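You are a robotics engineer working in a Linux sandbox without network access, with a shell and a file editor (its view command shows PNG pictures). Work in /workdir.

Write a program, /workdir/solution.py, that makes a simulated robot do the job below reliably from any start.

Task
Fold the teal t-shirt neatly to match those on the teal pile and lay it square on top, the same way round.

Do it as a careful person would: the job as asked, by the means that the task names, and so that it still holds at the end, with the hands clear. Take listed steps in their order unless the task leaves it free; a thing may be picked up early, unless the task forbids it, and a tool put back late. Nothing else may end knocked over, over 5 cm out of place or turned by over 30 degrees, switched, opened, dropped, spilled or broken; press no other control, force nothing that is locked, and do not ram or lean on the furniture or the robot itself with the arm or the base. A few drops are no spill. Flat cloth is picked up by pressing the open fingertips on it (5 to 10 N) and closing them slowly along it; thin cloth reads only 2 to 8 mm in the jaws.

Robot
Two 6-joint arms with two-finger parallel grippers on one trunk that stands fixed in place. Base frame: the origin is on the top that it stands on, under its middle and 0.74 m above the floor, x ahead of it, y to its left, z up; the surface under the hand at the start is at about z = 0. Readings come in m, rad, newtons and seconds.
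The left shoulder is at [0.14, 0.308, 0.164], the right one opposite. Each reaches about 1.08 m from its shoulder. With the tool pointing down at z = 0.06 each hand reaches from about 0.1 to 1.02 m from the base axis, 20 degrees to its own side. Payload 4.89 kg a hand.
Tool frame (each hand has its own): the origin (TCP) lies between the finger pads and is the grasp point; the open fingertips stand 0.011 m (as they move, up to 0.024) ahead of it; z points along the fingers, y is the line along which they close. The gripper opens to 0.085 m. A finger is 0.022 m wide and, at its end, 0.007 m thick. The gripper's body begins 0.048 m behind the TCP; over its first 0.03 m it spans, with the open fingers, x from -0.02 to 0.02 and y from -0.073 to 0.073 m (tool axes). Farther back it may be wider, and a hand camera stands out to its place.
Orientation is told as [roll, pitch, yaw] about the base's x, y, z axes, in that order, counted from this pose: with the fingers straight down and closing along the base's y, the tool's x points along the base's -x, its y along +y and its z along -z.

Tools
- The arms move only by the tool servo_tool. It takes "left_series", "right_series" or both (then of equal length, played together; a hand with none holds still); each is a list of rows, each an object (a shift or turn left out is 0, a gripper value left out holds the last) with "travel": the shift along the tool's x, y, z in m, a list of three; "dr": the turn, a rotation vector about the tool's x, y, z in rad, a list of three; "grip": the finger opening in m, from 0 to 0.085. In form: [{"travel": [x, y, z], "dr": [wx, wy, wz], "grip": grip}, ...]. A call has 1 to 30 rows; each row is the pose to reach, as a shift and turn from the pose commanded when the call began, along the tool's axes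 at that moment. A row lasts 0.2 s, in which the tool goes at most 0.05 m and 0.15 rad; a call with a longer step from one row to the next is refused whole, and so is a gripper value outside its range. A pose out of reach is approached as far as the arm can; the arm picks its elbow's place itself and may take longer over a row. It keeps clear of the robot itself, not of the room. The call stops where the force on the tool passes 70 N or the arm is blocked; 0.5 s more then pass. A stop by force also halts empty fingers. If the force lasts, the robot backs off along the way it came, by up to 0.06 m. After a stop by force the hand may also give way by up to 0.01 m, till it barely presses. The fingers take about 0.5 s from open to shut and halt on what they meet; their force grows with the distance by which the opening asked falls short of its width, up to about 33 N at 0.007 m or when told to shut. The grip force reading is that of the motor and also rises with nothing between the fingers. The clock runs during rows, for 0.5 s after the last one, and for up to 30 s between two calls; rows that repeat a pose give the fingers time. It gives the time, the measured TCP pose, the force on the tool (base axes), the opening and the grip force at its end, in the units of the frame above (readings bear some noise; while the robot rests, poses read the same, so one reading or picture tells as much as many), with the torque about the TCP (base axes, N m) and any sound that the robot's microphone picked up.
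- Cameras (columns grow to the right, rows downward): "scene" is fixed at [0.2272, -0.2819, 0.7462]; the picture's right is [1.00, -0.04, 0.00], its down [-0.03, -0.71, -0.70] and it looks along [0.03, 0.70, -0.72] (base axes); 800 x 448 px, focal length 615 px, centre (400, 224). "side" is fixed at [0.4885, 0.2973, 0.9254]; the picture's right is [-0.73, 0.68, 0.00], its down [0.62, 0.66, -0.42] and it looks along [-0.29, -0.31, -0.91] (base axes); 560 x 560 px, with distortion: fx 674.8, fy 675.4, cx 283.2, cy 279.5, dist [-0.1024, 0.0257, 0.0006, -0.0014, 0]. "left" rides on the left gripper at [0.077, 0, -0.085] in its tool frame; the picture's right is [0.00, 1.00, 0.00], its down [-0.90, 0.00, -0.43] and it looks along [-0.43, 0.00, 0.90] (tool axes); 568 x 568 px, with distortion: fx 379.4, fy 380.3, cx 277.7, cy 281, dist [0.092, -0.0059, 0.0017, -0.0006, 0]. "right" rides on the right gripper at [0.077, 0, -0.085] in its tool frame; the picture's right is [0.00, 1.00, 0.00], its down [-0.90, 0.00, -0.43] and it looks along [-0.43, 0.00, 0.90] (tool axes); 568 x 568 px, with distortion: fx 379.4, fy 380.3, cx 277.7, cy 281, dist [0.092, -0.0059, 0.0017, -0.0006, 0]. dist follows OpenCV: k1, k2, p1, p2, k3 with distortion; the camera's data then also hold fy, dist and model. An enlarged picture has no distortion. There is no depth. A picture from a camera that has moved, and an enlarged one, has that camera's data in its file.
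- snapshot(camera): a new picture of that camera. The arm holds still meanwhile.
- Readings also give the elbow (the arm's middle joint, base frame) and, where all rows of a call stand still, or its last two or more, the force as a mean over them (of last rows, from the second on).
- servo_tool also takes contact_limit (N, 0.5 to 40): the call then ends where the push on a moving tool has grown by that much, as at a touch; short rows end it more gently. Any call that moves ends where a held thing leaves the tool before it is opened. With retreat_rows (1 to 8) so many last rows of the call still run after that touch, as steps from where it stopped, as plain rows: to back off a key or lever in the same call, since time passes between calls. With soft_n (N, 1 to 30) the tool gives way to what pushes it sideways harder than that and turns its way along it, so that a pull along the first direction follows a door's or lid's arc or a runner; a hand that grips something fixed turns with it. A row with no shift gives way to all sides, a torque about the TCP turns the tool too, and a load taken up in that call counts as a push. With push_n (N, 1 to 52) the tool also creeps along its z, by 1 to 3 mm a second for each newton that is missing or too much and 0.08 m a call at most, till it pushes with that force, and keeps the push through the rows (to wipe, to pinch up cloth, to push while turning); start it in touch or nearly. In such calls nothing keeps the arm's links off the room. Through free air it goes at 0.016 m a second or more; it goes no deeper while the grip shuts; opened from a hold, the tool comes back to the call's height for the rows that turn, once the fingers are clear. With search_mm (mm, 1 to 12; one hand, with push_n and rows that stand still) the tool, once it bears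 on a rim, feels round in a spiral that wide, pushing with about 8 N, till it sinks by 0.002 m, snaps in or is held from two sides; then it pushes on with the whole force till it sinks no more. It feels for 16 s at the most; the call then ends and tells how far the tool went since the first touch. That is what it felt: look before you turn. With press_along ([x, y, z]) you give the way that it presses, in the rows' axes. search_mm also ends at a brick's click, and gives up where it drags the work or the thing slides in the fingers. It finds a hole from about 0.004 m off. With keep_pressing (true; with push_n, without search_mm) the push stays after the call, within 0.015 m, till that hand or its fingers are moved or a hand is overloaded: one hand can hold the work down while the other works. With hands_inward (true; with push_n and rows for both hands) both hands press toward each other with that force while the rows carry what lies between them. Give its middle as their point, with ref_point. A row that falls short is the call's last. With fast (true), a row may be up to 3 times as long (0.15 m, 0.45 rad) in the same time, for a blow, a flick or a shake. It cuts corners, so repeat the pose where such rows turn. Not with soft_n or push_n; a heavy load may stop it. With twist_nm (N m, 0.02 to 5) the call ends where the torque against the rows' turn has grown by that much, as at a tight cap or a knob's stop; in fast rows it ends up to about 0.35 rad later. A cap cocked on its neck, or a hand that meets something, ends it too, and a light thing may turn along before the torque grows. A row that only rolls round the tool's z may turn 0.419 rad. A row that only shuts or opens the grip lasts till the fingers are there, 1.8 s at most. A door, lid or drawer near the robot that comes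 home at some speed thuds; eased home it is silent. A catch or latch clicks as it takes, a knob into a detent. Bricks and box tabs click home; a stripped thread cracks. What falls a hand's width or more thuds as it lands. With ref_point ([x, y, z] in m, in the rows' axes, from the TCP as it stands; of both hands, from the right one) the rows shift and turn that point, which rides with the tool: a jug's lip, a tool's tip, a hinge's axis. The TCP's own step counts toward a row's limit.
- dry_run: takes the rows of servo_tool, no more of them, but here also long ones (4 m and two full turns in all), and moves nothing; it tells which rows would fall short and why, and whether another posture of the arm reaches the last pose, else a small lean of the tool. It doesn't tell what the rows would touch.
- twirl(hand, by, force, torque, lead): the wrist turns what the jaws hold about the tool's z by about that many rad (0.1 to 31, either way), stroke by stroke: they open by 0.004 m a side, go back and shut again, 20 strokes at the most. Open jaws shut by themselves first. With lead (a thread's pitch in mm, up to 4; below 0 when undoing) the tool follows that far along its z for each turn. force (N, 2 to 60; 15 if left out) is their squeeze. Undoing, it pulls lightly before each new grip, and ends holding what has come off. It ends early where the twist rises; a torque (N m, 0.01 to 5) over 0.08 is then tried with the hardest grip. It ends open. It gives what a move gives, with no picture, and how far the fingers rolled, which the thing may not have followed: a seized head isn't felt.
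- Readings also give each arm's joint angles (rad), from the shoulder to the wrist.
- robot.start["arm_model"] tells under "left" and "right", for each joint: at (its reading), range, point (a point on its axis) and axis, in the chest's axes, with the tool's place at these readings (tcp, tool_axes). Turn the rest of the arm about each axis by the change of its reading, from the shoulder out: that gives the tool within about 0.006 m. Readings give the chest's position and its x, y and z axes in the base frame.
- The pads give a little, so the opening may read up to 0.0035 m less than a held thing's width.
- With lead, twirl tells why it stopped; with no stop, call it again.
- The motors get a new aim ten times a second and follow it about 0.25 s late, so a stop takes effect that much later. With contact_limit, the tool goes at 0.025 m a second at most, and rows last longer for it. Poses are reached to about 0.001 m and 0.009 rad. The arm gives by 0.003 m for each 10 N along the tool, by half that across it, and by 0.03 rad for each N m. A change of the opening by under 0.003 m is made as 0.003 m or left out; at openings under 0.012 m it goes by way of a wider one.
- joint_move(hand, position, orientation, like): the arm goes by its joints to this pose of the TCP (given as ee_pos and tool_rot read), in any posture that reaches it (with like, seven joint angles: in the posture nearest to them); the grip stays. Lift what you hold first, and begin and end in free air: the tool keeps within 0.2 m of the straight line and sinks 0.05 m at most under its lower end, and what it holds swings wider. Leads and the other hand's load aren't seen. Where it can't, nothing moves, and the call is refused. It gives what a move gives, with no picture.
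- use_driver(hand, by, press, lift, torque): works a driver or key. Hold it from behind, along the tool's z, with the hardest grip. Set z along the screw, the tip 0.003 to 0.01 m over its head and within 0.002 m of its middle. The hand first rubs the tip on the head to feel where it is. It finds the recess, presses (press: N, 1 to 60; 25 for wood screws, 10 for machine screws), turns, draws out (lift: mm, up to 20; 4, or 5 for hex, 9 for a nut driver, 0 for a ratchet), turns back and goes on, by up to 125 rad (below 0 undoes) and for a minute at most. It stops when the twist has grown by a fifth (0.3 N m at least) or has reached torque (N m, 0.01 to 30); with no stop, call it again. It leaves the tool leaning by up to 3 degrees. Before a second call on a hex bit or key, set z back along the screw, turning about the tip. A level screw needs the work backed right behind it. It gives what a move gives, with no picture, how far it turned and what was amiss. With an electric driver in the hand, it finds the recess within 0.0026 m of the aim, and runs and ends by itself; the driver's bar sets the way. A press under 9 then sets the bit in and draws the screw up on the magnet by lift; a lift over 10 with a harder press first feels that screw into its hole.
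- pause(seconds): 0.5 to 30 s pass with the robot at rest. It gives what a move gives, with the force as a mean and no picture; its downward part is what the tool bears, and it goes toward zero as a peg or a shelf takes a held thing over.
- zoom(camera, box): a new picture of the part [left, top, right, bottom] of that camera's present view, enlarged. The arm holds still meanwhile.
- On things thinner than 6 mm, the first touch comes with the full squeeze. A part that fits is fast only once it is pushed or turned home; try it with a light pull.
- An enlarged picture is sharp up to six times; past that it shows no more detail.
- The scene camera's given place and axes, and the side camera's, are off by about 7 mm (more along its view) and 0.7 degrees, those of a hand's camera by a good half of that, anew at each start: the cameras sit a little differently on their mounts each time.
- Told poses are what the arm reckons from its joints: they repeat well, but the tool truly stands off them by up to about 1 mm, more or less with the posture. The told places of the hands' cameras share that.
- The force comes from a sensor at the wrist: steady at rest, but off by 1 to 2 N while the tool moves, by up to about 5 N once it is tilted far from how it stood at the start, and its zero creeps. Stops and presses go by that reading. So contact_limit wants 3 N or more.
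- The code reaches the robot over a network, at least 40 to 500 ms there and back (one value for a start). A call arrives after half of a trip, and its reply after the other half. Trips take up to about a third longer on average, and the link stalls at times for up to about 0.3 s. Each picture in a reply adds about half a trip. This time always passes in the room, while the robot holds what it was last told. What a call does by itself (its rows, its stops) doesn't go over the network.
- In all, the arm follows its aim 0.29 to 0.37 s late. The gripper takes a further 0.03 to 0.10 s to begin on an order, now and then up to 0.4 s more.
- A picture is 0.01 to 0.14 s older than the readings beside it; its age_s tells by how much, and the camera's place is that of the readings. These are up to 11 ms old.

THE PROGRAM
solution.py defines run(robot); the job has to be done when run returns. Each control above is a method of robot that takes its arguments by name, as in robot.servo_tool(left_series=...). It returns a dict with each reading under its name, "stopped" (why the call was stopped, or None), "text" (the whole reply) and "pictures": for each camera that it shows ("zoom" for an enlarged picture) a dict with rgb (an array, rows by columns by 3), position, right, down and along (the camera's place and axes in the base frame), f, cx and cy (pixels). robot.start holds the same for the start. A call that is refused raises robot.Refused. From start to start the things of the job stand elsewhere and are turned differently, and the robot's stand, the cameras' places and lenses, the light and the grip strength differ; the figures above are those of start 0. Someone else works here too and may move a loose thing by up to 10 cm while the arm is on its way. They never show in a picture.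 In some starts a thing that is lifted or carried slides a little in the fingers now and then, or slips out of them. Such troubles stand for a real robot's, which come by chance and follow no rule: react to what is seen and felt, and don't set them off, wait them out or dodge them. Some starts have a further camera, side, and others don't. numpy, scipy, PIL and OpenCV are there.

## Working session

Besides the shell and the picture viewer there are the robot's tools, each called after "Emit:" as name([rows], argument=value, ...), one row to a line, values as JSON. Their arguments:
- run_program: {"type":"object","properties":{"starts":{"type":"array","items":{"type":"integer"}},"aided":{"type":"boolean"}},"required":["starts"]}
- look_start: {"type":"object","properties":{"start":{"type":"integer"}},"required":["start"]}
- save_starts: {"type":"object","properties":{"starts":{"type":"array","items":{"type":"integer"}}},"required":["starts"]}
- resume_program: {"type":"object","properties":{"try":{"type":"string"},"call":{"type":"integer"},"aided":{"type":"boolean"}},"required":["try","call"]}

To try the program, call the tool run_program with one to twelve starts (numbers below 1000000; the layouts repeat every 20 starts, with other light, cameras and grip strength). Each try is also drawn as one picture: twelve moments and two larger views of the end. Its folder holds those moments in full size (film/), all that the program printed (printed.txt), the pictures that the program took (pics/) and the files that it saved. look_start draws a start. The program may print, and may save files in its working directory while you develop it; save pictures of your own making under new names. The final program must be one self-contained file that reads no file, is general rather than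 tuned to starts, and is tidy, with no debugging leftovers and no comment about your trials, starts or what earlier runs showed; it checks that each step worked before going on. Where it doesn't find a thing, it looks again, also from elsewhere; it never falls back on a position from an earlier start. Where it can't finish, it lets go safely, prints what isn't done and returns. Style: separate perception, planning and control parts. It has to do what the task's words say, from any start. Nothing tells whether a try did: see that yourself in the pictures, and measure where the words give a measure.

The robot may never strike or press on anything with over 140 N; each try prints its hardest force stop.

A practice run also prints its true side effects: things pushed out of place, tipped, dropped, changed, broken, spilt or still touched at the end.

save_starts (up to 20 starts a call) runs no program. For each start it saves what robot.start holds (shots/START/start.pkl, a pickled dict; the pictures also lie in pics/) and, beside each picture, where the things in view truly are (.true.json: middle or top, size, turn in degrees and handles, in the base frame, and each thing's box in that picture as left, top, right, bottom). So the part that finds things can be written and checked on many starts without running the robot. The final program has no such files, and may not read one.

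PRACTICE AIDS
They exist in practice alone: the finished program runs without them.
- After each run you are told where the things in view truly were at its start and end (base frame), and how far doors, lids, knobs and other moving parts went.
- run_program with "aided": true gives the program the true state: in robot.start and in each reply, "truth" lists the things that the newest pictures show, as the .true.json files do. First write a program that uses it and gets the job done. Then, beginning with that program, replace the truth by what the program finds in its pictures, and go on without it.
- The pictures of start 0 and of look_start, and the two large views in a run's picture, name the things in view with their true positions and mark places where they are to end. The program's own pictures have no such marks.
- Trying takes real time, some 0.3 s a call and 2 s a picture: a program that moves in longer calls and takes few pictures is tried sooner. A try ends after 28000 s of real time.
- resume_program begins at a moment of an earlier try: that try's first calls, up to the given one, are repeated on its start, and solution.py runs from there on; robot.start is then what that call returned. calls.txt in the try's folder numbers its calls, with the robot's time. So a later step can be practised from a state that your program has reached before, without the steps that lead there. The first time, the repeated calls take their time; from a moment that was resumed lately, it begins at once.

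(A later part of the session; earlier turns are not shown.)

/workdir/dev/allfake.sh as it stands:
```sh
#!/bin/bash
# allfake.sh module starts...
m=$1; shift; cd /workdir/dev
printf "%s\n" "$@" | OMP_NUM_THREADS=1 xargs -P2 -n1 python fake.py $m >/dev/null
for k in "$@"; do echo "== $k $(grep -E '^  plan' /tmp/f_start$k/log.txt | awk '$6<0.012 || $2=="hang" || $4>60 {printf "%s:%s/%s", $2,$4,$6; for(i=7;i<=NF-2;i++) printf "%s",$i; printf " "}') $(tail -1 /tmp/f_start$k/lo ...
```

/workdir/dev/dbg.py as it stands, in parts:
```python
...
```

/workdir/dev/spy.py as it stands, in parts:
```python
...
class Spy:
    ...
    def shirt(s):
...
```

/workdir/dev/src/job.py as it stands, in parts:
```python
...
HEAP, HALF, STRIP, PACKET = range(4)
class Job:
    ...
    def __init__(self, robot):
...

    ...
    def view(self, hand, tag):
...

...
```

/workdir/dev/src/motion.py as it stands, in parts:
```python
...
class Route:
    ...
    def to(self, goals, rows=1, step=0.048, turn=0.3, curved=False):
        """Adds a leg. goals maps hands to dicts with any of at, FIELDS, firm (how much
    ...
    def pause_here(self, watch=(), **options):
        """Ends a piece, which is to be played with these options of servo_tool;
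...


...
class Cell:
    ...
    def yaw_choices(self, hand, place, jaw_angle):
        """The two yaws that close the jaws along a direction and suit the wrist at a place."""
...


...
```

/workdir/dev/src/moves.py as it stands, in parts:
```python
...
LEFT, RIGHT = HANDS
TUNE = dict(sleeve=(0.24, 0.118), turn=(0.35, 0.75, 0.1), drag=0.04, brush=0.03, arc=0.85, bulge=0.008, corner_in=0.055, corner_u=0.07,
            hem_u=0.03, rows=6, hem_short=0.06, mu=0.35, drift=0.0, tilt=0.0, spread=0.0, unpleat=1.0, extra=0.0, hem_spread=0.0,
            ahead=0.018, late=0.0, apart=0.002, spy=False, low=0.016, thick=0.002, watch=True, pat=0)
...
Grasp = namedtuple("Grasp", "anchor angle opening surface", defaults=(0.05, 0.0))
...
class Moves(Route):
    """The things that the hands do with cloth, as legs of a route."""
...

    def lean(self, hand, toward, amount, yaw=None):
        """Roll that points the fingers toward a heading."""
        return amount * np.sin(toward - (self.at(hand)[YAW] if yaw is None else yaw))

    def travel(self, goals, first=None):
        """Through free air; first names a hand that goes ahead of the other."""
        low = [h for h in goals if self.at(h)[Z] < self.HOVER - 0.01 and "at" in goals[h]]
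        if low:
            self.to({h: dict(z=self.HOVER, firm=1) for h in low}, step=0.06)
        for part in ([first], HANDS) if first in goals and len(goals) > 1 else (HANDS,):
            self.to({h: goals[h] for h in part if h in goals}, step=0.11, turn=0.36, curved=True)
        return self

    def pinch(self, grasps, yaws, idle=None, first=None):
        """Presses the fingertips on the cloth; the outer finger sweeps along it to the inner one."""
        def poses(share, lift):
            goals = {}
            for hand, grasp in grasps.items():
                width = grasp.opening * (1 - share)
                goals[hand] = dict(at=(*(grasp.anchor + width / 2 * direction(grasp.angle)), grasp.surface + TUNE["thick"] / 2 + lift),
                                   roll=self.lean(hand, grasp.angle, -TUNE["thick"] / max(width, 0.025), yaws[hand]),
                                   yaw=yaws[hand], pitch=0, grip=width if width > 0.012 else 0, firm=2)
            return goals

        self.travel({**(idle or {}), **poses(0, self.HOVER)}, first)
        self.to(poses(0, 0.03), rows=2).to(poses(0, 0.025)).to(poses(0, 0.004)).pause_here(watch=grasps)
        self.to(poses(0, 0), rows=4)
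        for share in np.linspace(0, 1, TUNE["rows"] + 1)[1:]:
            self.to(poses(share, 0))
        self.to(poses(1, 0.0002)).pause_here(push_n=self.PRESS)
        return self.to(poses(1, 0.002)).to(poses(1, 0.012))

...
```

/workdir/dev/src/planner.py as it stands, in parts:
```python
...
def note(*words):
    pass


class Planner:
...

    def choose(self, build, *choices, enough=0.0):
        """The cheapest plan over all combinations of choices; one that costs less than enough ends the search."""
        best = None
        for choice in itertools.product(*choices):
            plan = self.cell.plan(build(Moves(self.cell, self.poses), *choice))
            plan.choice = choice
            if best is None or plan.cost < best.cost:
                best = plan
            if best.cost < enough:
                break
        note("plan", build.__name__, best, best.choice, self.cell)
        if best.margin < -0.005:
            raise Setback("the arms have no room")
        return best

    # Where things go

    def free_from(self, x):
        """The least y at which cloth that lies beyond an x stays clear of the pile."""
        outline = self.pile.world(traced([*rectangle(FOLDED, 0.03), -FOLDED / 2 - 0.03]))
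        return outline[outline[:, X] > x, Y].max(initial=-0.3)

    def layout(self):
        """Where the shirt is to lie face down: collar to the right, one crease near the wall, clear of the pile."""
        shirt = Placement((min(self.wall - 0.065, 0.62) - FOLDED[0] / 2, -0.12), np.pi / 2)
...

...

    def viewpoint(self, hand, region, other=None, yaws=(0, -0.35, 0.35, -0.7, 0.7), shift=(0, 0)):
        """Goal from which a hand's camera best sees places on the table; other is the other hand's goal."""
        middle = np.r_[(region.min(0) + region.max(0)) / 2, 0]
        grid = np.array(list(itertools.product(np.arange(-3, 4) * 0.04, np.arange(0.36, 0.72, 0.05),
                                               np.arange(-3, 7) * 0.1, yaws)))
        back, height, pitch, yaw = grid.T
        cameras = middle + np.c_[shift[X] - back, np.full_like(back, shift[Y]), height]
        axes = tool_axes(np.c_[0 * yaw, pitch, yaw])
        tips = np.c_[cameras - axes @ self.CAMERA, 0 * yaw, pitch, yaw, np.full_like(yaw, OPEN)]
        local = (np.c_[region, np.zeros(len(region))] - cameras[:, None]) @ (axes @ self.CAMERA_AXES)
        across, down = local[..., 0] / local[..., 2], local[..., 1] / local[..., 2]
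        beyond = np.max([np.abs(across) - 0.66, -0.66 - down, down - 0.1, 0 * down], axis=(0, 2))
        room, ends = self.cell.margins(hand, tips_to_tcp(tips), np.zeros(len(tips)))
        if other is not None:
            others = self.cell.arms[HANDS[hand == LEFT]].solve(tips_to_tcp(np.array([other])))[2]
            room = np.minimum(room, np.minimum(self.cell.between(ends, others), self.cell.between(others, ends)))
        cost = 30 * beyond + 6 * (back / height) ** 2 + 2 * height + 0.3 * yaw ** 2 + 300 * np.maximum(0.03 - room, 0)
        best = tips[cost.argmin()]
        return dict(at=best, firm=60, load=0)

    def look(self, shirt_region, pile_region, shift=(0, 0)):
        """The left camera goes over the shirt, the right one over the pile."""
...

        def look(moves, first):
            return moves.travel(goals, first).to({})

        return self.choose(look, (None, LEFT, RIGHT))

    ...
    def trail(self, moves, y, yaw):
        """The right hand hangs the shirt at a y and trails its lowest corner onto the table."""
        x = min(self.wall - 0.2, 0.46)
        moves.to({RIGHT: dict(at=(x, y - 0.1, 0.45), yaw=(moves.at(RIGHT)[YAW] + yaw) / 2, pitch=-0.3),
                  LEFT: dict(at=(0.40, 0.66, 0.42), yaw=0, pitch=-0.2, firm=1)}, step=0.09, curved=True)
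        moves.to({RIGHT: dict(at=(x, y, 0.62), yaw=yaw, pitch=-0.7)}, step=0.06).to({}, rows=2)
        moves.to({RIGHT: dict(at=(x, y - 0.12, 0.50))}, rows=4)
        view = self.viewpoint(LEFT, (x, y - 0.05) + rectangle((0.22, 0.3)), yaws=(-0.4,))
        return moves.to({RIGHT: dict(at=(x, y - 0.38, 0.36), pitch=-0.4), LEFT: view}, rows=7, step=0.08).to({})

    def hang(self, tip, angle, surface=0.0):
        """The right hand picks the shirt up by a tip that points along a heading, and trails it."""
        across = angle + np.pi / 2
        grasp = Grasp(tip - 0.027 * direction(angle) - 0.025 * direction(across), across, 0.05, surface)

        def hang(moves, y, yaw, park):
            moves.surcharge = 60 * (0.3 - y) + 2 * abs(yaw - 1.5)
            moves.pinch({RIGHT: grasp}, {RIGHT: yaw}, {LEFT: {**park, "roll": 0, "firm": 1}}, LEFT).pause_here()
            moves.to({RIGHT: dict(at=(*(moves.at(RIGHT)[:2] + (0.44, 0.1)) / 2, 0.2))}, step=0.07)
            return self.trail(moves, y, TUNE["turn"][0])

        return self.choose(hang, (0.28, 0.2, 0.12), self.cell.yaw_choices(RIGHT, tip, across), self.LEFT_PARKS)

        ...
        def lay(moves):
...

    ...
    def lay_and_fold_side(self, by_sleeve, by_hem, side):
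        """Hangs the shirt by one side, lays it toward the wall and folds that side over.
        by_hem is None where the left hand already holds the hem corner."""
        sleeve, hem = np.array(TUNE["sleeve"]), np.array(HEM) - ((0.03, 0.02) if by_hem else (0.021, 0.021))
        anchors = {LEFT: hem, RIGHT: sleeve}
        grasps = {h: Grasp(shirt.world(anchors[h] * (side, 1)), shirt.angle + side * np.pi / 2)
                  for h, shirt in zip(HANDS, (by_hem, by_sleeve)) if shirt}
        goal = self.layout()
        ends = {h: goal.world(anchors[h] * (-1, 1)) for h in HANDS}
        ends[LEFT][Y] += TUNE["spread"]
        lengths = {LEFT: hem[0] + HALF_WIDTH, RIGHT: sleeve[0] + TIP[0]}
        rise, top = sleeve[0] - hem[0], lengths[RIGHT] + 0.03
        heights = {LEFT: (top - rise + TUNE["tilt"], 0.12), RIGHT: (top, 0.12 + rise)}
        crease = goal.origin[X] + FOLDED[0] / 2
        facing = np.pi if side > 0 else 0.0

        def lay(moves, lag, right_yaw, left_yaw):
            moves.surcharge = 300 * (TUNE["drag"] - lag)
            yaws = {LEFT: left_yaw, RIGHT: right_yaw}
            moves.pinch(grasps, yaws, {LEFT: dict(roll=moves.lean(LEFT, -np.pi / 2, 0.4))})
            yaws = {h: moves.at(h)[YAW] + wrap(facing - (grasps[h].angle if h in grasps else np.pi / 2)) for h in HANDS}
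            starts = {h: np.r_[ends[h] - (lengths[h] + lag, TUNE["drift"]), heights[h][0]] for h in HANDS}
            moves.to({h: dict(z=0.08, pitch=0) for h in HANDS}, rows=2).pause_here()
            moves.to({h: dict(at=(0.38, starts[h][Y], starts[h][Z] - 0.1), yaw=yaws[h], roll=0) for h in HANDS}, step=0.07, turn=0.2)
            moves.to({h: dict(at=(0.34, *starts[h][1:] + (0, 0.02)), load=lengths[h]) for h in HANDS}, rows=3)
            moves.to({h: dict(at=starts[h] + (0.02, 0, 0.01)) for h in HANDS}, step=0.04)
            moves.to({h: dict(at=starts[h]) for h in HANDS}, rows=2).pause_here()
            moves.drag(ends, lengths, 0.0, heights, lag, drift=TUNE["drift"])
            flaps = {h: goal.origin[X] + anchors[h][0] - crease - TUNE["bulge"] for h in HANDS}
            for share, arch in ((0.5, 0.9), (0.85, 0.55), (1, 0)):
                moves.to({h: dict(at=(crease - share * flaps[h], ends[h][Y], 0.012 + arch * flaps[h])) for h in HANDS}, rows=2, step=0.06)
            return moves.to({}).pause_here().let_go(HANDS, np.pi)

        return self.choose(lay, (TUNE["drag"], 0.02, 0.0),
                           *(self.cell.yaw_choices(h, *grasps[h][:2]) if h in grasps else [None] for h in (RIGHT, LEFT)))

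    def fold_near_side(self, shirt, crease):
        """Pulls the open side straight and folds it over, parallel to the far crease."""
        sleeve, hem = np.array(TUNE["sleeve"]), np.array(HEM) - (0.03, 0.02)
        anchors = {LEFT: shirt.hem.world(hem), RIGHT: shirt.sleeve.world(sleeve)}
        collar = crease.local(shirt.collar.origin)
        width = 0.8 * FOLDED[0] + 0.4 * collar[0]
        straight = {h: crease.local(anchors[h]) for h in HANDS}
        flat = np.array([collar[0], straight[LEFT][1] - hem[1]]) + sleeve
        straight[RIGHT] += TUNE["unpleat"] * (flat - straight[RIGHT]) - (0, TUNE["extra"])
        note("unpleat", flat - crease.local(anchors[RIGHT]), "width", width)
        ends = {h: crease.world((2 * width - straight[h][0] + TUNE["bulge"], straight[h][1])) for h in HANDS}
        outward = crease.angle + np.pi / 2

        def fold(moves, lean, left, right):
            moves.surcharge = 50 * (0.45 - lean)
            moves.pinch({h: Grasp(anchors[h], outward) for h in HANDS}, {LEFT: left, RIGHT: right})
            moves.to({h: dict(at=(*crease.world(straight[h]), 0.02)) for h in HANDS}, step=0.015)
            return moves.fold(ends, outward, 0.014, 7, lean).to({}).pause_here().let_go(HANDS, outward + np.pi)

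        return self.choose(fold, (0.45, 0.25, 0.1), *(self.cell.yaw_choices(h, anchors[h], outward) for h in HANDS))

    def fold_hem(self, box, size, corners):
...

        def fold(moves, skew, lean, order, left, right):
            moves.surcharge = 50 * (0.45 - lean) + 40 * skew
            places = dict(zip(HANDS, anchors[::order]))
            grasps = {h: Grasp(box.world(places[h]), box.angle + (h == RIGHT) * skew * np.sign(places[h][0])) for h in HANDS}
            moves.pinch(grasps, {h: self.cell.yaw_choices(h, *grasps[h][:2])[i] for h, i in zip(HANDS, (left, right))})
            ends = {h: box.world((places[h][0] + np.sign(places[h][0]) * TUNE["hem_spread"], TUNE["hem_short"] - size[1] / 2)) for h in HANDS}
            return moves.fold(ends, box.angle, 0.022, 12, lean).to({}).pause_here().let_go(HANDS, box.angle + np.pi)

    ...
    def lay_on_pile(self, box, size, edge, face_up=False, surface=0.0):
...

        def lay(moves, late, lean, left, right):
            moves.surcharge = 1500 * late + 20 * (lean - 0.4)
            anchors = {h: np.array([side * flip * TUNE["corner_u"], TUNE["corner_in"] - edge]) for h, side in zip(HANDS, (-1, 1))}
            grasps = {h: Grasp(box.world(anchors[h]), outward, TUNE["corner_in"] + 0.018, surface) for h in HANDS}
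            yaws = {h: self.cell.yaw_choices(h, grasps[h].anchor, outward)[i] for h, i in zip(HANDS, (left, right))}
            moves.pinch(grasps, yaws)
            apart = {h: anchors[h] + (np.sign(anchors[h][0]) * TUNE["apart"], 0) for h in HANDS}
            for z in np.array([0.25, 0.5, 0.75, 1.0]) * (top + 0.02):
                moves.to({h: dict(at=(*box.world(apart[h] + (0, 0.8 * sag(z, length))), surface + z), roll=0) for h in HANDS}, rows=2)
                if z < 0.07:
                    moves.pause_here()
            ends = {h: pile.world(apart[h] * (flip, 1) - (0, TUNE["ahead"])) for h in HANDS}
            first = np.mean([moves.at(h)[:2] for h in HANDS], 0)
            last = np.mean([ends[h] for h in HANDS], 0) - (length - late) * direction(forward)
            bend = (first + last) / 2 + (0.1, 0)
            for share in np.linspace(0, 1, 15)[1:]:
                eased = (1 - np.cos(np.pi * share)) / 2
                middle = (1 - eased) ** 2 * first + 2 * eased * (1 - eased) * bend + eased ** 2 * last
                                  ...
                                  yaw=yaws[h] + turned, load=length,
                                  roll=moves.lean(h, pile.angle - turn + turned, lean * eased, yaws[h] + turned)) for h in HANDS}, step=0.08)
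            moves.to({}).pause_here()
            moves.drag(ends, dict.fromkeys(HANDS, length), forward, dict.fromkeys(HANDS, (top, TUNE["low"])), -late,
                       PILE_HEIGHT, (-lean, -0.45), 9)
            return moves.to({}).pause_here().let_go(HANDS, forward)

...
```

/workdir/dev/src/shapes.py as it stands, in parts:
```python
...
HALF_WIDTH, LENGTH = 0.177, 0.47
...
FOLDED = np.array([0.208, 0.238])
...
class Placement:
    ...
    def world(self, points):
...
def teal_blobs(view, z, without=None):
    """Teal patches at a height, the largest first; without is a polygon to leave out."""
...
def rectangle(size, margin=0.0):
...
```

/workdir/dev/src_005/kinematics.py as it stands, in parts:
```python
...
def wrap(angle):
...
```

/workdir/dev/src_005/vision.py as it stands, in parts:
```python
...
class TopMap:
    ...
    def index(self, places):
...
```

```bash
        return self.choose(lay, TUNE["late"] + np.array([0, 0.015, 0.03, 0.045]), (0.4, 0.7), (1, 0), (1, 0), enough=45)
E
cat > job.py <<'E'
from planner import *

HEAP, HALF, STRIP, PACKET = range(4)


class Job:
    """Looks, decides what the shirt needs next, and has it done."""

    STEPS = 24

    def __init__(self, robot):
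        self.robot, self.driver = robot, Driver(robot)
        wall = min(filter(None, (table_edges(View(robot.start["pictures"][h]))[0] for h in HANDS)), default=0.6)
        self.planner = Planner(Cell(robot.start, wall), self.driver.poses)
        self.region = np.array([[0.14, -0.1], [0.14, 0.5], [0.58, -0.1], [0.58, 0.5]])
        self.stage = HEAP

    # Moving

    def holds(self, hand):
        return self.driver.poses[hand][GRIP] == 0 and self.driver.opening(hand) > 0.0008

    def perform(self, plan, blob=None):
        """Plays a plan. Before a pinch the cloth must still lie as in blob; shut fingers must hold some."""
        for piece in plan.pieces:
            trouble = self.driver.play(piece.poses, **piece.options)
            if trouble:
                raise Setback(trouble)
            for hand in HANDS:
                if piece.poses[hand][-1, GRIP] == 0 and not piece.options and not self.holds(hand):
                    raise Setback(f"the {hand} hand holds nothing")
            for hand in piece.watch if blob and TUNE["watch"] else ():
                change = mismatch(blob, self.view(hand, "near"), self.driver.poses[hand][:2])
                note("mismatch", hand, change)
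                if change > 0.5:
                    raise Setback("the shirt has moved")
            note("piece")

    def pull_taut(self):
        """Moves the left hand away from the right one till the cloth pulls; returns their distance."""
        poses = {h: np.repeat(self.driver.poses[h][None], 24, 0) for h in HANDS}
        poses[LEFT][:, Y] += np.linspace(0.005, 0.12, 24)
        self.driver.play(poses, contact_limit=3.0)
        for hand in HANDS:
            self.driver.poses[hand][GRIP] = 0
        return np.linalg.norm(np.subtract(*(tcp_to_tips(self.driver.poses[h])[:3] for h in HANDS)))

    def let_go(self):
        """Frees both hands, laying down first whatever hangs from them."""
        high = [h for h in HANDS if self.holds(h) and self.driver.poses[h][Z] > 0.12]
        if high:
            self.stage = HEAP
            self.perform(self.planner.put_down(high[0]))
        elif any(self.driver.poses[h][GRIP] < 0.03 for h in HANDS):
            self.perform(self.planner.open_hands())

    # Looking

    def view(self, hand, tag):
        self.robot.tag = tag
        return View(self.robot.snapshot(camera=hand)["pictures"][hand])

    def pile_region(self):
        pile = self.planner.pile
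        return pile.world(rectangle(FOLDED, 0.04)) if pile else np.array([[0.1, -0.55], [0.1, 0], [0.55, -0.55], [0.55, 0]])

    def locate_pile(self):
        """Finds the pile anew. Where the shirt hides a part of it, its last place is kept."""
        found = [find_folded(blob) for blob in teal_blobs(self.view(RIGHT, "pile"), 0.035) if blob.cut_off < 0.01]
        found = [pile for pile in found if pile and pile.score > 0.8]
        if found:
            self.planner.pile = max(found, key=lambda pile: pile.score)
            note("pile", self.planner.pile.origin, np.degrees(wrap(self.planner.pile.angle + np.pi / 2)), self.planner.pile.score)
        return bool(found)

    def shirt_in(self, hand, tag):
        blobs = teal_blobs(self.view(hand, tag), 0.005, self.planner.pile.world(rectangle(FOLDED, 0.015)))
        return blobs[0] if blobs else None

    def survey(self):
        """Looks from above till the pile is known and the whole shirt is in view."""
        blob = None
        for shift in ((0, 0), (0, 0), (0, -0.2), (0, 0.2), (0.15, 0), (-0.1, 0)):
            wanted = self.pile_region() + (shift if self.planner.pile is None else (0, 0))
            self.perform(self.planner.look(self.region + (shift if blob is None else (0, 0)), wanted))
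            self.locate_pile()
            blob = self.planner.pile and self.shirt_in(LEFT, f"shirt{self.stage}")
            if blob:
                self.region = blob.surroundings(0.03 if blob.cut_off < 0.01 else 0.1)
                if blob.cut_off < 0.01:
                    return blob
        if not blob:
            raise Setback("the shirt is not to be seen" if self.planner.pile else "the pile is not to be seen")
        return blob

    # Steps

    def pick_tip(self, blob):
        """A sleeve's tip if one shows, else the tip that lies most freely on the table."""
        shirt, side = find_sleeve(blob)
        if shirt.score > 0.8:
            return shirt.world(np.multiply(TIP, (side, 1))), shirt.angle + side * 1.3
        self.perform(self.planner.look(self.region, self.pile_region(), (0, 0.25 if blob.centre[Y] < 0.3 else -0.2)))
        tips = flat_tips(blob, self.shirt_in(LEFT, "aside") or blob)
        if not tips:
            raise Setback("the shirt shows no corner")
        return tips[0]

    def unfold(self, blob):
        """Opens the heap out between a sleeve and the opposite hem corner, and folds its first side."""
        self.perform(self.planner.hang(*self.pick_tip(blob)), blob)
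        for yaw in (*TUNE["turn"][1:], None):
            tail = self.shirt_in(LEFT, "tail")
            if not tail or not tail.tips():
                raise Setback("no corner trails on the table")
            x = self.driver.poses[RIGHT][X]
            tip = max(tail.tips(), key=lambda t: t[0][Y] - 0.3 * abs(t[0][X] - x))
            note("tail", *tip, np.array(corner_marks(tail, *tip)))
            if yaw is None or corner_lies_open(tail, *tip):
                break
            self.perform(self.planner.hang_again(yaw))
        self.perform(self.planner.take_tail(*tip))
        span = self.pull_taut()
        note("taut", span)
        if not 0.52 < span < 0.61:
            raise Setback("the hands do not hold opposite corners")
        self.perform(self.planner.lay_diagonal())
        blob = self.shirt_in(RIGHT, "diag")
        shirt, side = find_sleeve(blob) if blob else (None, 0)
        note("sleeve", shirt.origin, shirt.angle, shirt.score, side)
        if shirt is None or shirt.score < 0.75:
            self.perform(self.planner.put_down(LEFT))
            raise Setback("no sleeve lies open")
        if side < 0:
            raise Setback("the sleeve is in the wrong hand")
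        self.fold_first_side(blob, shirt, None, side)

    def fold_first_side(self, blob, by_sleeve, by_hem, side):
        self.perform(self.planner.lay_and_fold_side(by_sleeve, by_hem, side), blob)
        self.stage = HALF
        self.region = self.planner.layout().world([(-0.12, -0.03), (-0.12, 0.51), (0.2, 0.51), (0.3, 0.11)])

    def advance(self, blob):
        """Does the next step for the shirt as it lies; True once it is on the pile."""
        box, size = bounding_box(blob, np.pi / 2)
        face_down = not blob.shows_print()
        note("box", self.stage, box.origin, box.angle, box.score, size, face_down)
        if self.stage >= PACKET and face_down and is_packet(box, size):
            self.perform(self.planner.lay_on_pile(box, size, collar_edge(blob, box, TUNE["corner_u"])), blob)
            return True
        if self.stage >= STRIP and face_down and is_strip(box, size):
            self.stage = PACKET
            self.perform(self.planner.fold_hem(box, size, hem_corners(blob, box, size)), blob)
            return False
        shirt = max((OpenSide(blob, side) for side in (1, -1)), key=lambda s: s.whole.score)
        note("side", shirt.side, shirt.found, np.array([shirt.whole.score, shirt.collar.score, shirt.sleeve.score, shirt.hem.score, shirt.span]))
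        if shirt.found:
            crease = far_crease(blob, shirt) if self.stage >= HALF and face_down and shirt.side > 0 else None
            if crease:
                self.stage = STRIP
                self.perform(self.planner.fold_near_side(shirt, crease), blob)
            else:
                self.fold_first_side(blob, shirt.sleeve, shirt.hem, shirt.side)
            return False
        self.stage = HEAP
        self.unfold(blob)
        return False

    def inspect(self):
        self.perform(self.planner.look(self.region, self.pile_region()))
        self.view(RIGHT, "piled")
        return True

    def work(self):
        for _ in range(self.STEPS):
            try:
                if self.advance(self.survey()) and self.inspect():
                    return True
            except Setback as trouble:
                note("SETBACK", trouble)
                print("Starting this step over:", trouble)
                self.let_go()
        return False
E
python - <<'E'
s=open('shapes.py').read()
a=s.index('def far_crease'); b=s.index('def mismatch')
s=s[:a]+'''def far_crease(blob, shirt):
    """Placement on the folded edge opposite an open side, if the shirt is neatly folded there."""
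    whole, depths = shirt.whole, np.linspace(0.07, LENGTH - 0.05, 15)
    reach = blob.edge(whole.world(np.c_[0 * depths, depths]), -whole.axes[0], 0.3)
    slope, first = np.polyfit(depths, reach, 1)
    crease = Placement(whole.world((-first, 0)), whole.angle - np.arctan(slope))
    collar, corner = crease.local(shirt.collar.origin), crease.local(shirt.hem.world(HEM))
    hem = blob.edge(crease.world([(u, 0.3) for u in np.linspace(0.025, corner[0] - 0.025, 9)]), crease.axes[1], 0.3)
    errors = np.array([np.abs(reach - first - slope * depths).max(), collar[0] - FOLDED[0] / 2,
                       corner[0] - FOLDED[0] / 2 - HEM[0], corner[1] - collar[1] - LENGTH, np.ptp(hem)])
    print("crease", np.round(errors, 3), file=open("log.txt", "a"))
    return crease if shirt.collar.score > 0.7 and (np.abs(errors) < (0.015, 0.025, 0.04, 0.045, 0.045)).all() else None


def is_strip(box, size):
    return box.score > 0.84 and (np.abs(size - (FOLDED[0] + 0.008, LENGTH + 0.005)) < (0.028, 0.04)).all()


def is_packet(box, size):
    return box.score > 0.84 and (np.abs(size - FOLDED - 0.008) < 0.028).all()


def hem_corners(blob, box, size):
    """The corners at the hem's end of a strip, in the axes of its box."""
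    corners = []
    for side in (1, -1):
        u = side * blob.edge(box.world((0, size[1] / 2 - 0.05)), side * box.axes[0])
        corners.append(np.array([u, blob.edge(box.world((u - 0.03 * side, 0)), box.axes[1], 0.3)]))
    return corners


def collar_edge(blob, box, u):
    """How far the edge at a packet's collar end lies from its middle, u to either side."""
    return blob.edge(box.world([(u, 0), (-u, 0)]), -box.axes[1]).mean()


'''+s[b:]
s=s.replace('''    def hull(self):''','''    def surroundings(self, margin):
        """Eight places round the blob."""
        ways = direction(np.arange(8) * np.pi / 4).T
        return self.contour[(self.contour @ ways.T).argmax(0)] + margin * ways

    def hull(self):''')
open('shapes.py','w').write(s)
E
cd ..; cat > common.py <<'E'
"""dev scaffolding: logging notes, resumed jobs"""
import sys,time,traceback,pickle,os
sys.path[:0]=['/workdir/dev','/workdir/dev/src']
import job,moves,planner,numpy as np
from job import *
from spy import Spy,log
from dbg import explain
BASE=dict(moves.TUNE); J=[None]; SET=[0]
class Abort(Exception): pass
def note(*w):
    if w[0]=='plan':
        _,name,plan,choice,cell=w
        if name!='look' or plan.margin<0.015: log('  plan',name,'cost %.0f margin %.3f'%(plan.cost,plan.margin),[c if not isinstance(c,(float,np.floating)) else round(float(c),3) for c in choice if not isinstance(c,dict)],'cpu %.1f'%time.process_time())
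        if plan.margin<0.003: explain(cell,plan,0.003,log)
    elif w[0]=='piece':
        if moves.TUNE['spy']:
            for h in HANDS: J[0].view(h,'spy'+h[0])
    else: log('  #',*w)
    if w[0]=='SETBACK':
        SET[0]+=1
        if SET[0]>moves.TUNE.get('setbacks',2): raise Abort('too many setbacks')
    if J[0].robot.t>moves.TUNE.get('tmax',210): raise Abort('out of time')
job.note=planner.note=note
def begin(robot,var,resumed=False):
    s=Spy(robot); v=var(s.k) if callable(var) else var.get(s.k,{}); moves.TUNE.update(BASE); moves.TUNE.update(v); SET[0]=0; log('start',s.k,v,time.strftime('%H:%M:%S'))
    if resumed:
        st=pickle.load(open(f'/workdir/shots/{s.k%20}/start.pkl','rb')); s.start={**st,**{a:b for a,b in robot.start.items() if a!='pictures'}}
    j=J[0]=job.Job(s)
    if getattr(robot,'fake',None) is True: robot.job=j; moves.TUNE.update(setbacks=0,watch=False)
    log('wall',j.planner.wall); return j,s
def guarded(j,f):
    try: log('DONE',f())
    except (job.Setback,Abort) as e:
        log('ABORT',e); print('abort',e)
        for h in job.HANDS: j.view(h,'fail')
    except Exception: log(traceback.format_exc()); print('crash')
E
cat > exp6.py <<'E'
from common import *
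VAR={}
def run(robot):
    j,s=begin(robot,VAR)
    guarded(j,j.work)
E
sed -i 's/np.vstack(\[p\[h\] for p in plan.pieces\])/np.vstack([p.poses[h] for p in plan.pieces])/' dbg.py
python - <<'E'
s=open('fake.py').read()
a=s.index('        if t.startswith("heap")'); b=s.index('    def snapshot')
s=s[:a]+'''        if t in('shirt0','aside') or not s.job.planner.pile:
            if s.heap: c,S=np.array(s.heap['centre'][:2]),np.array(s.heap['own_corners'][3][:2])
            else: c,S=np.array([.3,.15]),np.array([.25,.29])
            a=heading(S-c); return [c+(np.linalg.norm(S-c)+0.013 if i==0 else 0.09)*direction(a+i*np.pi/6) for i in range(12)]
        if t=='tail': return tips['right']+np.array([[.01,.40],[.07,.3],[.08,.1],[-.08,.1],[-.06,.32]])
        if t=='diag':
            S1,H2=s.released['right'][:2],tips['left']; a=heading(H2-S1)-np.arctan2(.17+.26,.45-.125)
            P=Placement((0,0),a+0); P.origin=S1-P.world((-.26,.125))
            return P.world([(-.273,.112),(-.163,.045)]+COLLAR+SLEEVE+FLANK[:2])
        if t in('pile','piled'): return [(9,9),(9.1,9),(9,9.1)]
        g=s.job.planner.layout() if not hasattr(s,'g') else s.g; s.g=g
        if t=='shirt1': return g.world([(-w,.028)]+COLLAR+SLEEVE+FLANK[:2]+[(-w,LENGTH)])
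        L=LENGTH if t=='shirt2' else 0.24
        return g.world([(-w,.02),(-.058,0),(.058,0),(w,.02),(w,L),(-w,L)])
'''+s[b:]
s=s.replace("for r in rows[:4 if 'contact_limit' in k else None]:","for r in rows[:12 if 'contact_limit' in k else None]:")
s=s.replace("if __name__=='__main__':","PILES.update({12:(0.341,-0.41,-103),16:(0.285,-0.274,-64)})\nif __name__=='__main__':")
s=s.replace("        draw(np.array(s.shape()),.005,(30,110,105))","        if s.tag not in('pile','piled'): draw(np.array(s.shape()),.005,(30,110,105))")
open('fake.py','w').write(s)
E
time python fake.py exp6 0; cut -c1-200 /tmp/f_start0/log.txt
```

```text
start 0 {} 21:50:31
wall 0.68
[1 servo] 0s n5 sim 1.8 t=1.8 l [0.419,0.2,0.563] [0.0,0.2,-0.0] F[0,0,0] o0.085 r [0.384,-0.275,0.563] [0.0,0.2,0.0] F[0,0,0] o0.085
[2 snaps] 0s pile
  # pile [0.231, -0.193] -64.983 0.981
[3 snaps] 0s shirt0
  # box 0 [0.252, 0.225] 0.924 0.715 [0.217, 0.176] True
  # side 1 False [0.237, 0.699, 0.473, 0.536, 0.12]
[4 servo] 0s n5 sim 1.8 t=3.6 l [0.328,0.509,0.353] [-0.0,0.5,0.7] F[0,0,0] o0.085 r [0.286,-0.173,0.413] [0.0,0.2,0.4] F[0,0,0] o0.085
[5 snaps] 0s aside
  plan hang cost 32 margin 0.023 [0.28, 1.917] cpu 4.1
[6 servo] 0s n15 sim 3.8 t=7.4 l [0.0,0.848,0.462] [0.0,-0.2,1.8] F[0,0,0] o0.085 r [0.228,0.328,0.027] [-0.0,-0.2,1.9] F[0,0,0] o0.05
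[7 servo] 0s n11 sim 3.0 t=10.4 l [0.0,0.848,0.462] [0.0,-0.2,1.8] F[0,0,0] o0.085 r [0.25,0.336,0.026] [-0.1,-0.2,1.9] F[0,0,0] o0.004
[8 servo] 0s n2 sim 1.2 t=11.6 l [0.0,0.848,0.462] [0.0,-0.2,1.8] F[0,0,0] o0.085 r [0.25,0.336,0.038] [-0.1,-0.2,1.9] F[0,0,0] o0.004
[9 servo] 0s n29 sim 6.6 t=18.2 l [0.514,0.207,0.363] [0.0,0.2,-0.4] F[0,0,0] o0.085 r [0.447,-0.103,0.385] [-0.1,-0.6,0.4] F[0,0,0] o0.004
[10 snaps] 0s tail
  # tail [0.47, 0.296] 1.469 [0.922, 0.002, 0.001, 0.0]
  # span 0.5
  plan take cost 11 margin 0.047 [-0.102] cpu 4.4
[11 servo] 0s n7 sim 2.2 t=20.4 l [0.47,0.292,0.026] [-0.0,0.0,-0.1] F[0,0,0] o0.05 r [0.447,-0.103,0.385] [-0.1,-0.6,0.4] F[0,0,0] o0.004
[12 servo] 0s n11 sim 3.0 t=23.4 l [0.467,0.268,0.025] [-0.1,0.0,-0.1] F[0,0,0] o0.004 r [0.447,-0.103,0.385] [-0.1,-0.6,0.4] F[0,0,0] o0.004
[13 servo] 0s n9 sim 2.6 t=26.0 l [0.38,0.302,0.424] [-0.1,0.0,-0.0] F[0,0,0] o0.004 r [0.368,-0.207,0.425] [-0.1,-0.6,0.7] F[0,0,0] o0.004
[14 servo] 0s n24 sim 5.6 t=31.6 l [0.38,0.362,0.424] [-0.1,0.0,-0.0] F[0,0,0] o0.004 r [0.368,-0.207,0.425] [-0.1,-0.6,0.7] F[0,0,0] o0.004
     !! STOP contact
  # taut 0.56
  plan lay cost 14 margin 0.026 [] cpu 4.5
[15 servo] 0s n28 sim 6.4 t=38.0 l [0.621,0.362,0.046] [-0.1,-0.4,-0.0] F[0,0,0] o0.004 r [0.495,0.045,0.363] [-0.0,0.2,0.4] F[0,0,0] o0.085
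[16 snaps] 0s diag
  # sleeve [0.374, -0.068] 0.649 0.984 1
  plan lay cost 22 margin 0.025 [0.04, 0.649, None] cpu 5.7
[17 servo] 0s n8 sim 2.4 t=40.4 l [0.621,0.369,0.044] [-0.4,-0.4,-0.0] F[0,0,0] o0.004 r [0.307,0.215,0.026] [-0.0,0.0,0.6] F[0,0,0] o0.05
[18 servo] 0s n11 sim 3.0 t=43.4 l [0.621,0.369,0.044] [-0.4,-0.4,-0.0] F[0,0,0] o0.004 r [0.322,0.196,0.025] [-0.1,0.0,0.6] F[0,0,0] o0.004
[19 servo] 0s n4 sim 1.6 t=45.0 l [0.621,0.369,0.104] [-0.4,-0.4,-0.0] F[0,0,0] o0.004 r [0.322,0.196,0.104] [-0.1,-0.0,0.6] F[0,0,0] o0.004
[20 servo] 0s n18 sim 4.4 t=49.4 l [0.294,0.354,0.479] [-0.0,0.0,1.6] F[0,0,0] o0.004 r [0.198,0.023,0.567] [-0.0,0.0,1.6] F[0,0,0] o0.004
[21 servo] 0s n19 sim 4.6 t=54.0 l [0.565,0.354,0.034] [-0.5,0.0,1.6] F[0,0,0] o0.004 r [0.477,0.023,0.034] [-0.5,-0.0,1.6] F[0,0,0] o0.004
[22 servo] 0s n7 sim 2.2 t=56.2 l [0.522,0.354,0.091] [-0.0,0.0,1.6] F[0,0,0] o0.04 r [0.434,0.023,0.091] [-0.0,0.0,1.6] F[0,0,0] o0.04
[23 servo] 0s n7 sim 2.2 t=58.4 l [0.48,0.145,0.513] [-0.0,0.2,0.0] F[0,0,0] o0.085 r [0.286,-0.173,0.413] [0.0,0.2,0.4] F[0,0,0] o0.085
[24 snaps] 0s pile
  # pile [0.231, -0.193] -64.983 0.978
[25 snaps] 0s shirt1
  # box 1 [0.428, 0.14] 1.571 0.785 [0.372, 0.468] True
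  # side 1 True [0.977, 0.993, 0.975, 0.974, 0.372]
crease [0.    0.001 0.001 0.001 0.   ]
  # unpleat [0.001, 0.001] width 0.208
  plan fold cost 23 margin 0.023 [0.25, -1.569, 1.572] cpu 7.3
[26 servo] 0s n9 sim 2.6 t=61.0 l [0.341,0.353,0.027] [0.0,0.1,-1.6] F[0,0,0] o0.05 r [0.245,0.023,0.026] [-0.0,0.0,1.6] F[0,0,0] o0.05
[27 servo] 0s n11 sim 3.0 t=64.0 l [0.365,0.355,0.025] [0.1,0.0,-1.6] F[0,0,0] o0.004 r [0.269,0.023,0.025] [-0.1,0.0,1.6] F[0,0,0] o0.004
[28 servo] 0s n11 sim 3.0 t=67.0 l [0.444,0.355,0.037] [-0.2,0.0,-1.6] F[0,0,0] o0.004 r [0.542,0.024,0.037] [0.3,-0.0,1.6] F[0,0,0] o0.004
[29 servo] 0s n7 sim 2.2 t=69.2 l [0.491,0.356,0.093] [0.0,0.0,-1.6] F[0,0,0] o0.04 r [0.589,0.024,0.093] [0.0,0.0,1.6] F[0,0,0] o0.04
[30 servo] 0s n7 sim 2.2 t=71.4 l [0.487,0.14,0.513] [-0.0,0.2,-0.0] F[0,0,0] o0.085 r [0.286,-0.173,0.413] [0.0,0.2,0.4] F[0,0,0] o0.085
[31 snaps] 0s pile
  # pile [0.231, -0.193] -65.095 0.981
[32 snaps] 0s shirt2
  # box 2 [0.511, 0.14] 1.571 1.004 [0.206, 0.468] True
  plan fold cost 47 margin 0.018 [0, 0.45, -1, 0, 0] cpu 12.5
[33 servo] 0s n10 sim 2.8 t=74.2 l [0.583,0.371,0.027] [-0.0,-0.1,-0.0] F[0,0,0] o0.05 r [0.426,0.371,0.028] [-0.0,-0.5,0.0] F[0,0,0] o0.05
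[34 servo] 0s n11 sim 3.0 t=77.2 l [0.583,0.347,0.026] [-0.1,-0.1,-0.0] F[0,0,0] o0.004 r [0.425,0.347,0.027] [-0.1,-0.5,0.0] F[0,0,0] o0.004
[35 servo] 0s n15 sim 3.8 t=81.0 l [0.583,-0.044,0.044] [0.4,-0.1,-0.0] F[0,0,0] o0.004 r [0.428,-0.044,0.045] [0.4,-0.4,0.0] F[0,0,0] o0.004
[36 servo] 0s n7 sim 2.2 t=83.2 l [0.583,-0.087,0.102] [0.0,-0.1,-0.0] F[0,0,0] o0.04 r [0.427,-0.087,0.103] [0.0,-0.4,0.0] F[0,0,0] o0.04
[37 servo] 0s n6 sim 2.0 t=85.2 l [0.539,0.14,0.368] [0.0,0.1,0.0] F[0,0,0] o0.085 r [0.286,-0.173,0.413] [0.0,0.2,0.4] F[0,0,0] o0.085
[38 snaps] 0s pile
  # pile [0.231, -0.193] -64.983 0.98
[39 snaps] 0s shirt3
  # box 3 [0.511, 0.025] 1.571 0.998 [0.206, 0.238] True
  plan lay cost 125 margin 0.003 [0.0, 0.4, 1, 1] cpu 17.7
      why left 2-2/61 [0.47, -0.02, 0.19, 0.02, -0.3, 0.0, 0.08] room 0.109 slack 0.73 wall 0.179 between 0.003 (7,10) [0.69, 0.23, 1.81, 2.27, 1.78, 0.67]
      why right 2-2/61 [0.51, -0.1, 0.2, 0.02, 0.3, 0.09, 0.08] room 0.046 slack 0.75 wall 0.046 between 0.003 (10,7) [0.34, 0.31, 1.54, 1.57, 1.48, 0.24]
[40 servo] 0s n8 sim 2.4 t=87.6 l [0.437,-0.072,0.022] [0.0,-0.3,0.0] F[0,0,0] o0.073 r [0.581,-0.072,0.02] [0.0,-0.0,0.0] F[0,0,0] o0.073
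[41 servo] 0s n11 sim 3.0 t=90.6 l [0.434,-0.037,0.027] [0.1,-0.3,0.0] F[0,0,0] o0.004 r [0.581,-0.037,0.025] [0.1,0.0,0.0] F[0,0,0] o0.004
[42 servo] 0s n4 sim 1.6 t=92.2 l [0.432,-0.014,0.079] [0.0,-0.3,0.0] F[0,0,0] o0.004 r [0.583,-0.014,0.077] [0.0,-0.0,0.0] F[0,0,0] o0.004
[43 servo] 0s n21 sim 5.0 t=97.2 l [0.117,-0.165,0.257] [-0.4,-0.1,-1.1] F[0,0,0] o0.004 r [0.183,-0.307,0.258] [-0.4,0.5,-1.1] F[0,0,0] o0.004
[44 servo] 0s n10 sim 2.8 t=100.0 l [0.277,-0.092,0.078] [-0.4,0.0,-1.1] F[0,0,0] o0.004 r [0.343,-0.234,0.079] [-0.4,0.6,-1.1] F[0,0,0] o0.004
[45 servo] 0s n7 sim 2.2 t=102.2 l [0.316,-0.074,0.135] [0.0,0.0,-1.1] F[0,0,0] o0.04 r [0.382,-0.216,0.136] [0.0,0.6,-1.1] F[0,0,0] o0.04
[46 servo] 0s n6 sim 2.0 t=104.2 l [0.539,0.025,0.318] [-0.0,0.1,0.0] F[0,0,0] o0.085 r [0.286,-0.173,0.413] [-0.0,0.2,0.4] F[0,0,0] o0.085
[47 snaps] 0s piled
DONE True
real	0m18.008s
user	0m17.681s
sys	0m0.355s
```

```bash
cd /workdir/dev/src
python - <<'E'
s=open('moves.py').read()
s=s.replace('''    def lean(self''','''    def __init__(self, cell, poses, first=None):
        """first names a hand that goes ahead of the other on ways through free air."""
        super().__init__(cell, poses)
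        self.first = first

    def lean(self''')
s=s.replace('''    def travel(self, goals, first=None):
        """Through free air; first names a hand that goes ahead of the other."""''','''    def travel(self, goals):
        """Through free air."""''')
s=s.replace("([first], HANDS) if first in goals","([self.first], HANDS) if self.first in goals")
s=s.replace("idle=None, first=None):","idle=None):").replace("self.HOVER)}, first)","self.HOVER)})")
open('moves.py','w').write(s)
s=open('planner.py').read()
a=s.index('    def choose'); b=s.index('        note("plan"')
s=s[:a]+'''    def choose(self, build, *choices, enough=0.0, first=None):
        """The cheapest plan over all combinations of choices; one that costs less than enough ends the search."""
        def attempt(choice, ahead):
            return self.cell.plan(build(Moves(self.cell, self.poses, ahead), *choice))

        best, chosen = None, None
        for choice in itertools.product(*choices):
            plan = attempt(choice, first)
            if best is None or plan.cost < best.cost:
                best, chosen = plan, choice
            if best.cost < enough:
                break
        best = min([best] + [attempt(chosen, h) for h in HANDS if h != first], key=lambda plan: plan.cost)
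'''+s[b:]
s=s.replace("best, best.choice, self.cell","best, chosen, self.cell")
s=s.replace('''        def look(moves, first):
            return moves.travel(goals, first).to({})

        return self.choose(look, (None, LEFT, RIGHT))''','''        def look(moves):
            return moves.travel(goals).to({})

        return self.choose(look)''')
s=s.replace('''"firm": 1}}, LEFT).pause_here()''','''"firm": 1}}).pause_here()''').replace("across), self.LEFT_PARKS)","across), self.LEFT_PARKS, first=LEFT)")
s=s.replace("yaws=(0, -0.35, 0.35, -0.7, 0.7), shift=(0, 0)):","yaws=(0, -0.35, 0.35, -0.7, 0.7), shift=(0, 0), lowest=0.51):").replace("np.arange(0.36, 0.72, 0.05)","np.arange(lowest, 0.72, 0.05)")
s=s.replace("yaws=(-0.4,))","yaws=(-0.4,), lowest=0.41)")
open('planner.py','w').write(s)
s=open('job.py').read()
s=s.replace('''            self.stage = PACKET
''','''            self.stage, self.region = PACKET, box.world(rectangle(FOLDED, 0.03) + (0, (FOLDED[1] - size[1]) / 2))
''').replace('''                self.stage = STRIP
''','''                self.stage, self.region = STRIP, crease.world(rectangle((FOLDED[0], LENGTH), 0.03) + (FOLDED[0] / 2, LENGTH / 2))
''')
s=s.replace('''teal_blobs(self.view(hand, tag), 0.005, self.planner''','''teal_blobs(self.view(hand, tag), self.EDGE_HEIGHTS[self.stage], self.planner''').replace("    STEPS = 24\n","    STEPS = 24\n    EDGE_HEIGHTS = (0.005, 0.005, 0.007, 0.012)\n")
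open('job.py','w').write(s)
E
cd ..; time WHY=3 ./allfake.sh exp6 $(seq 0 19)
```

```text
== 0 hang:32/0.023[0.28,1.917] lay:113/0.011[0.0,0.4,1,1]  DONE True
== 1 hang:26/0.026[0.28,1.393] lay:119/0.012[0.0,0.7,1,1]  DONE True
== 2 hang:28/0.034[0.28,1.52]  DONE True
== 3 hang:48/0.015[0.28,1.153] fold:72/0.014[0.4,0.45,-1,0,0] lay:107/0.011[0.0,0.4,1,1]  DONE True
== 4 hang:26/0.036[0.28,1.084] lay:111/0.009[0.0,0.4,1,0]  DONE True
== 5 hang:28/0.027[0.28,1.313] fold:75/0.014[0.4,0.45,-1,0,0] lay:169/0.011[0.03,0.7,1,1]  DONE True
== 6 hang:30/0.025[0.28,2.0]  DONE True
== 7 hang:28/0.036[0.28,1.296] lay:83/0.013[0.0,0.7,1,0]  DONE True
== 8 hang:38/0.025[0.28,2.023] lay:123/0.007[0.0,0.4,1,1]  DONE True
== 9 hang:27/0.025[0.28,1.418] lay:93/0.011[0.0,0.4,1,0]  DONE True
== 10 hang:31/0.023[0.28,1.744] lay:342/-0.012[0.04,0.649,None]  [18 snaps] 0s fail
why right 3-4/68 [0.27, 0.32, 0.13, -0.04, 0.5, 0.65, 0.05] room 0.025 slack 0.17 wall 0.148 between -0.012 (10,2) [1.07, 1.11, 0.35, 0.99, 1.41, 0.37]
== 11 hang:30/0.026[0.28,2.07] lay:112/0.012[0.0,0.4,1,1]  DONE True
== 12 hang:26/0.023[0.28,1.119] fold:82/0.016[0.4,0.45,-1,0,0] lay:208/-0.008[0.0,0.4,1,1]  [41 snaps] 0s fail
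why left 52-54/62 [0.44, -0.35, 0.08, -0.45, -0.2, -1.8, 0.0] room -0.008 slack 0.06 wall -0.008 between 0.021 (10,10) [0.85, 1.25, 0.27, 1.24, 1.16, -1.06]
== 13 hang:28/0.027[0.28,1.723] lay:114/0.010[0.0,0.4,1,1]  DONE True
== 14 hang:27/0.033[0.28,1.65] lay:62/0.013[0.0,0.4,1,0]  DONE True
== 15 hang:26/0.036[0.28,1.893] lay:76/0.002[0.0,0.7,1,0]  DONE True
why left 8-8/69 [0.54, -0.03, 0.34, 0.01, -0.5, 0.0, 0.08] room 0.101 slack 0.70 wall 0.183 between 0.002 (8,6) [0.66, 0.19, 1.55, 2.14, 1.87, 0.59]
why right 8-8/69 [0.59, -0.09, 0.13, -0.03, -0.3, 3.14, 0.07] room 0.016 slack 0.19 wall 0.016 between 0.002 (6,8) [0.29, 0.51, 1.44, 1.68, 1.46, -2.86]
== 16 hang:29/0.021[0.28,1.218] fold:79/0.013[0.4,0.45,-1,0,0] lay:135/0.008[0.0,0.7,1,1]  DONE True
== 17 hang:29/0.021[0.28,1.338] lay:59/0.001[0.0,0.4,1,0]  DONE True
why right 10-10/70 [0.59, -0.07, 0.13, -0.03, -0.4, 3.14, 0.07] room 0.001 slack 0.20 wall 0.001 between 0.019 (6,8) [0.31, 0.59, 1.31, 1.53, 1.42, -2.85]
== 18 hang:25/0.026[0.28,1.52]  DONE True
== 19 hang:26/0.036[0.28,1.153]  DONE True
real	2m52.861s
user	5m20.575s
sys	0m6.690s
```

```bash
cd /workdir/dev/src
python - <<'E'
s=open('planner.py').read()
a=s.index("        grasps = {h: Grasp(shirt.world(anchors[h] * (side, 1))"); b=s.index("        goal = self.layout()")
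s=s[:a]+'''        shirts = {h: shirt for h, shirt in zip(HANDS, (by_hem, by_sleeve)) if shirt}
        outward = {LEFT: np.pi / 2, **{h: shirt.angle + side * np.pi / 2 for h, shirt in shirts.items()}}
'''+s[b:]
a=s.index("        def lay(moves, lag, right_yaw"); b=s.index("            starts = {h: np.r_[ends[h] - (lengths[h] + lag")
s=s[:a]+'''        def lay(moves, skew, lag, *turns):
            moves.surcharge = 300 * (TUNE["drag"] - lag) + 30 * skew
            grasps = {h: Grasp(shirt.world(anchors[h] * (side, 1)), outward[h] + (h == RIGHT) * side * skew) for h, shirt in shirts.items()}
            moves.pinch(grasps, self.yaws(grasps, turns), {LEFT: dict(roll=moves.lean(LEFT, -np.pi / 2, 0.4))})
            yaws = {h: moves.at(h)[YAW] + wrap(facing - outward[h]) for h in HANDS}
'''+s[b:]
a=s.index('        return self.choose(lay, (TUNE["drag"]'); b=s.index("    def fold_near_side")
s=s[:a]+'''        return self.choose(lay, (0, 0.5), (TUNE["drag"], 0.02, 0.0), *[(0, 1)] * len(shirts), enough=30)

'''+s[b:]
s=s.replace('''    # Where things go
''','''    def yaws(self, grasps, turns):
        """For each grasp, one of the two yaws that make it."""
        return {h: self.cell.yaw_choices(h, grasp.anchor, grasp.angle)[turn] for (h, grasp), turn in zip(grasps.items(), turns)}

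    # Where things go
''')
s=s.replace('''        def fold(moves, lean, left, right):
            moves.surcharge = 50 * (0.45 - lean)
            moves.pinch({h: Grasp(anchors[h], outward) for h in HANDS}, {LEFT: left, RIGHT: right})''','''        grasps = {h: Grasp(anchors[h], outward) for h in HANDS}

        def fold(moves, lean, *turns):
            moves.surcharge = 50 * (0.45 - lean)
            moves.pinch(grasps, self.yaws(grasps, turns))''').replace("outward = crease.angle + np.pi / 2\n\n","outward = crease.angle + np.pi / 2\n")
s=s.replace("*(self.cell.yaw_choices(h, anchors[h], outward) for h in HANDS))","(0, 1), (0, 1))")
s=s.replace("order, left, right):","order, *turns):").replace("{h: self.cell.yaw_choices(h, *grasps[h][:2])[i] for h, i in zip(HANDS, (left, right))}","self.yaws(grasps, turns)")
s=s.replace("late, lean, left, right):","late, leans, *turns):").replace("{h: self.cell.yaw_choices(h, grasps[h].anchor, outward)[i] for h, i in zip(HANDS, (left, right))}","self.yaws(grasps, turns)")
s=s.replace("1500 * late + 20 * (lean - 0.4)","2000 * late + 40 * abs(leans[0] - leans[1])").replace("lean * eased","leans[0] * eased").replace("(-lean, -0.45), 9)","-np.array(leans), 9)")
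s=s.replace("(0.4, 0.7), (1, 0), (1, 0), enough=45)","[(0.4, 0.45), (0.7, 0.45), (0.4, 0.15)], (1, 0), (1, 0), enough=120)")
open('planner.py','w').write(s)
E
cd ..; sed -i 's/setbacks=0,watch=False/setbacks=0,watch=False/' common.py; time WHY=6 ./allfake.sh exp6 10 12 5 16; grep -E "plan|^\[(2[6-9]|3)" /tmp/f_start10/log.txt | cut -c1-170
```

```text
== 10 hang:31/0.023[0.28,1.744] lay:342/-0.012[0,0.04,0]  [18 snaps] 0s fail
why right 3-4/68 [0.27, 0.32, 0.13, -0.04, 0.5, 0.65, 0.05] room 0.025 slack 0.17 wall 0.148 between -0.012 (10,2) [1.07, 1.11, 0.35, 0.99, 1.41, 0.37]
== 12 hang:26/0.023[0.28,1.119] fold:82/0.016[0.4,0.45,-1,0,0] lay:113/0.011[0.0,(0.4,0.15),1,1]  DONE True
== 5 hang:28/0.027[0.28,1.313] fold:75/0.014[0.4,0.45,-1,0,0] lay:188/0.011[0.03,(0.7,0.45),1,1]  DONE True
== 16 hang:29/0.021[0.28,1.218] fold:79/0.013[0.4,0.45,-1,0,0] lay:139/0.008[0.0,(0.7,0.45),1,1]  DONE True
[3 snaps] 0s shirt0
  plan hang cost 31 margin 0.023 [0.28, 1.744] cpu 3.5
  plan take cost 12 margin 0.070 [-0.102] cpu 3.8
  plan lay cost 14 margin 0.026 [] cpu 4.2
  plan lay cost 342 margin -0.012 [0, 0.04, 0] cpu 6.5
real	0m32.412s
user	0m56.335s
sys	0m1.059s
```

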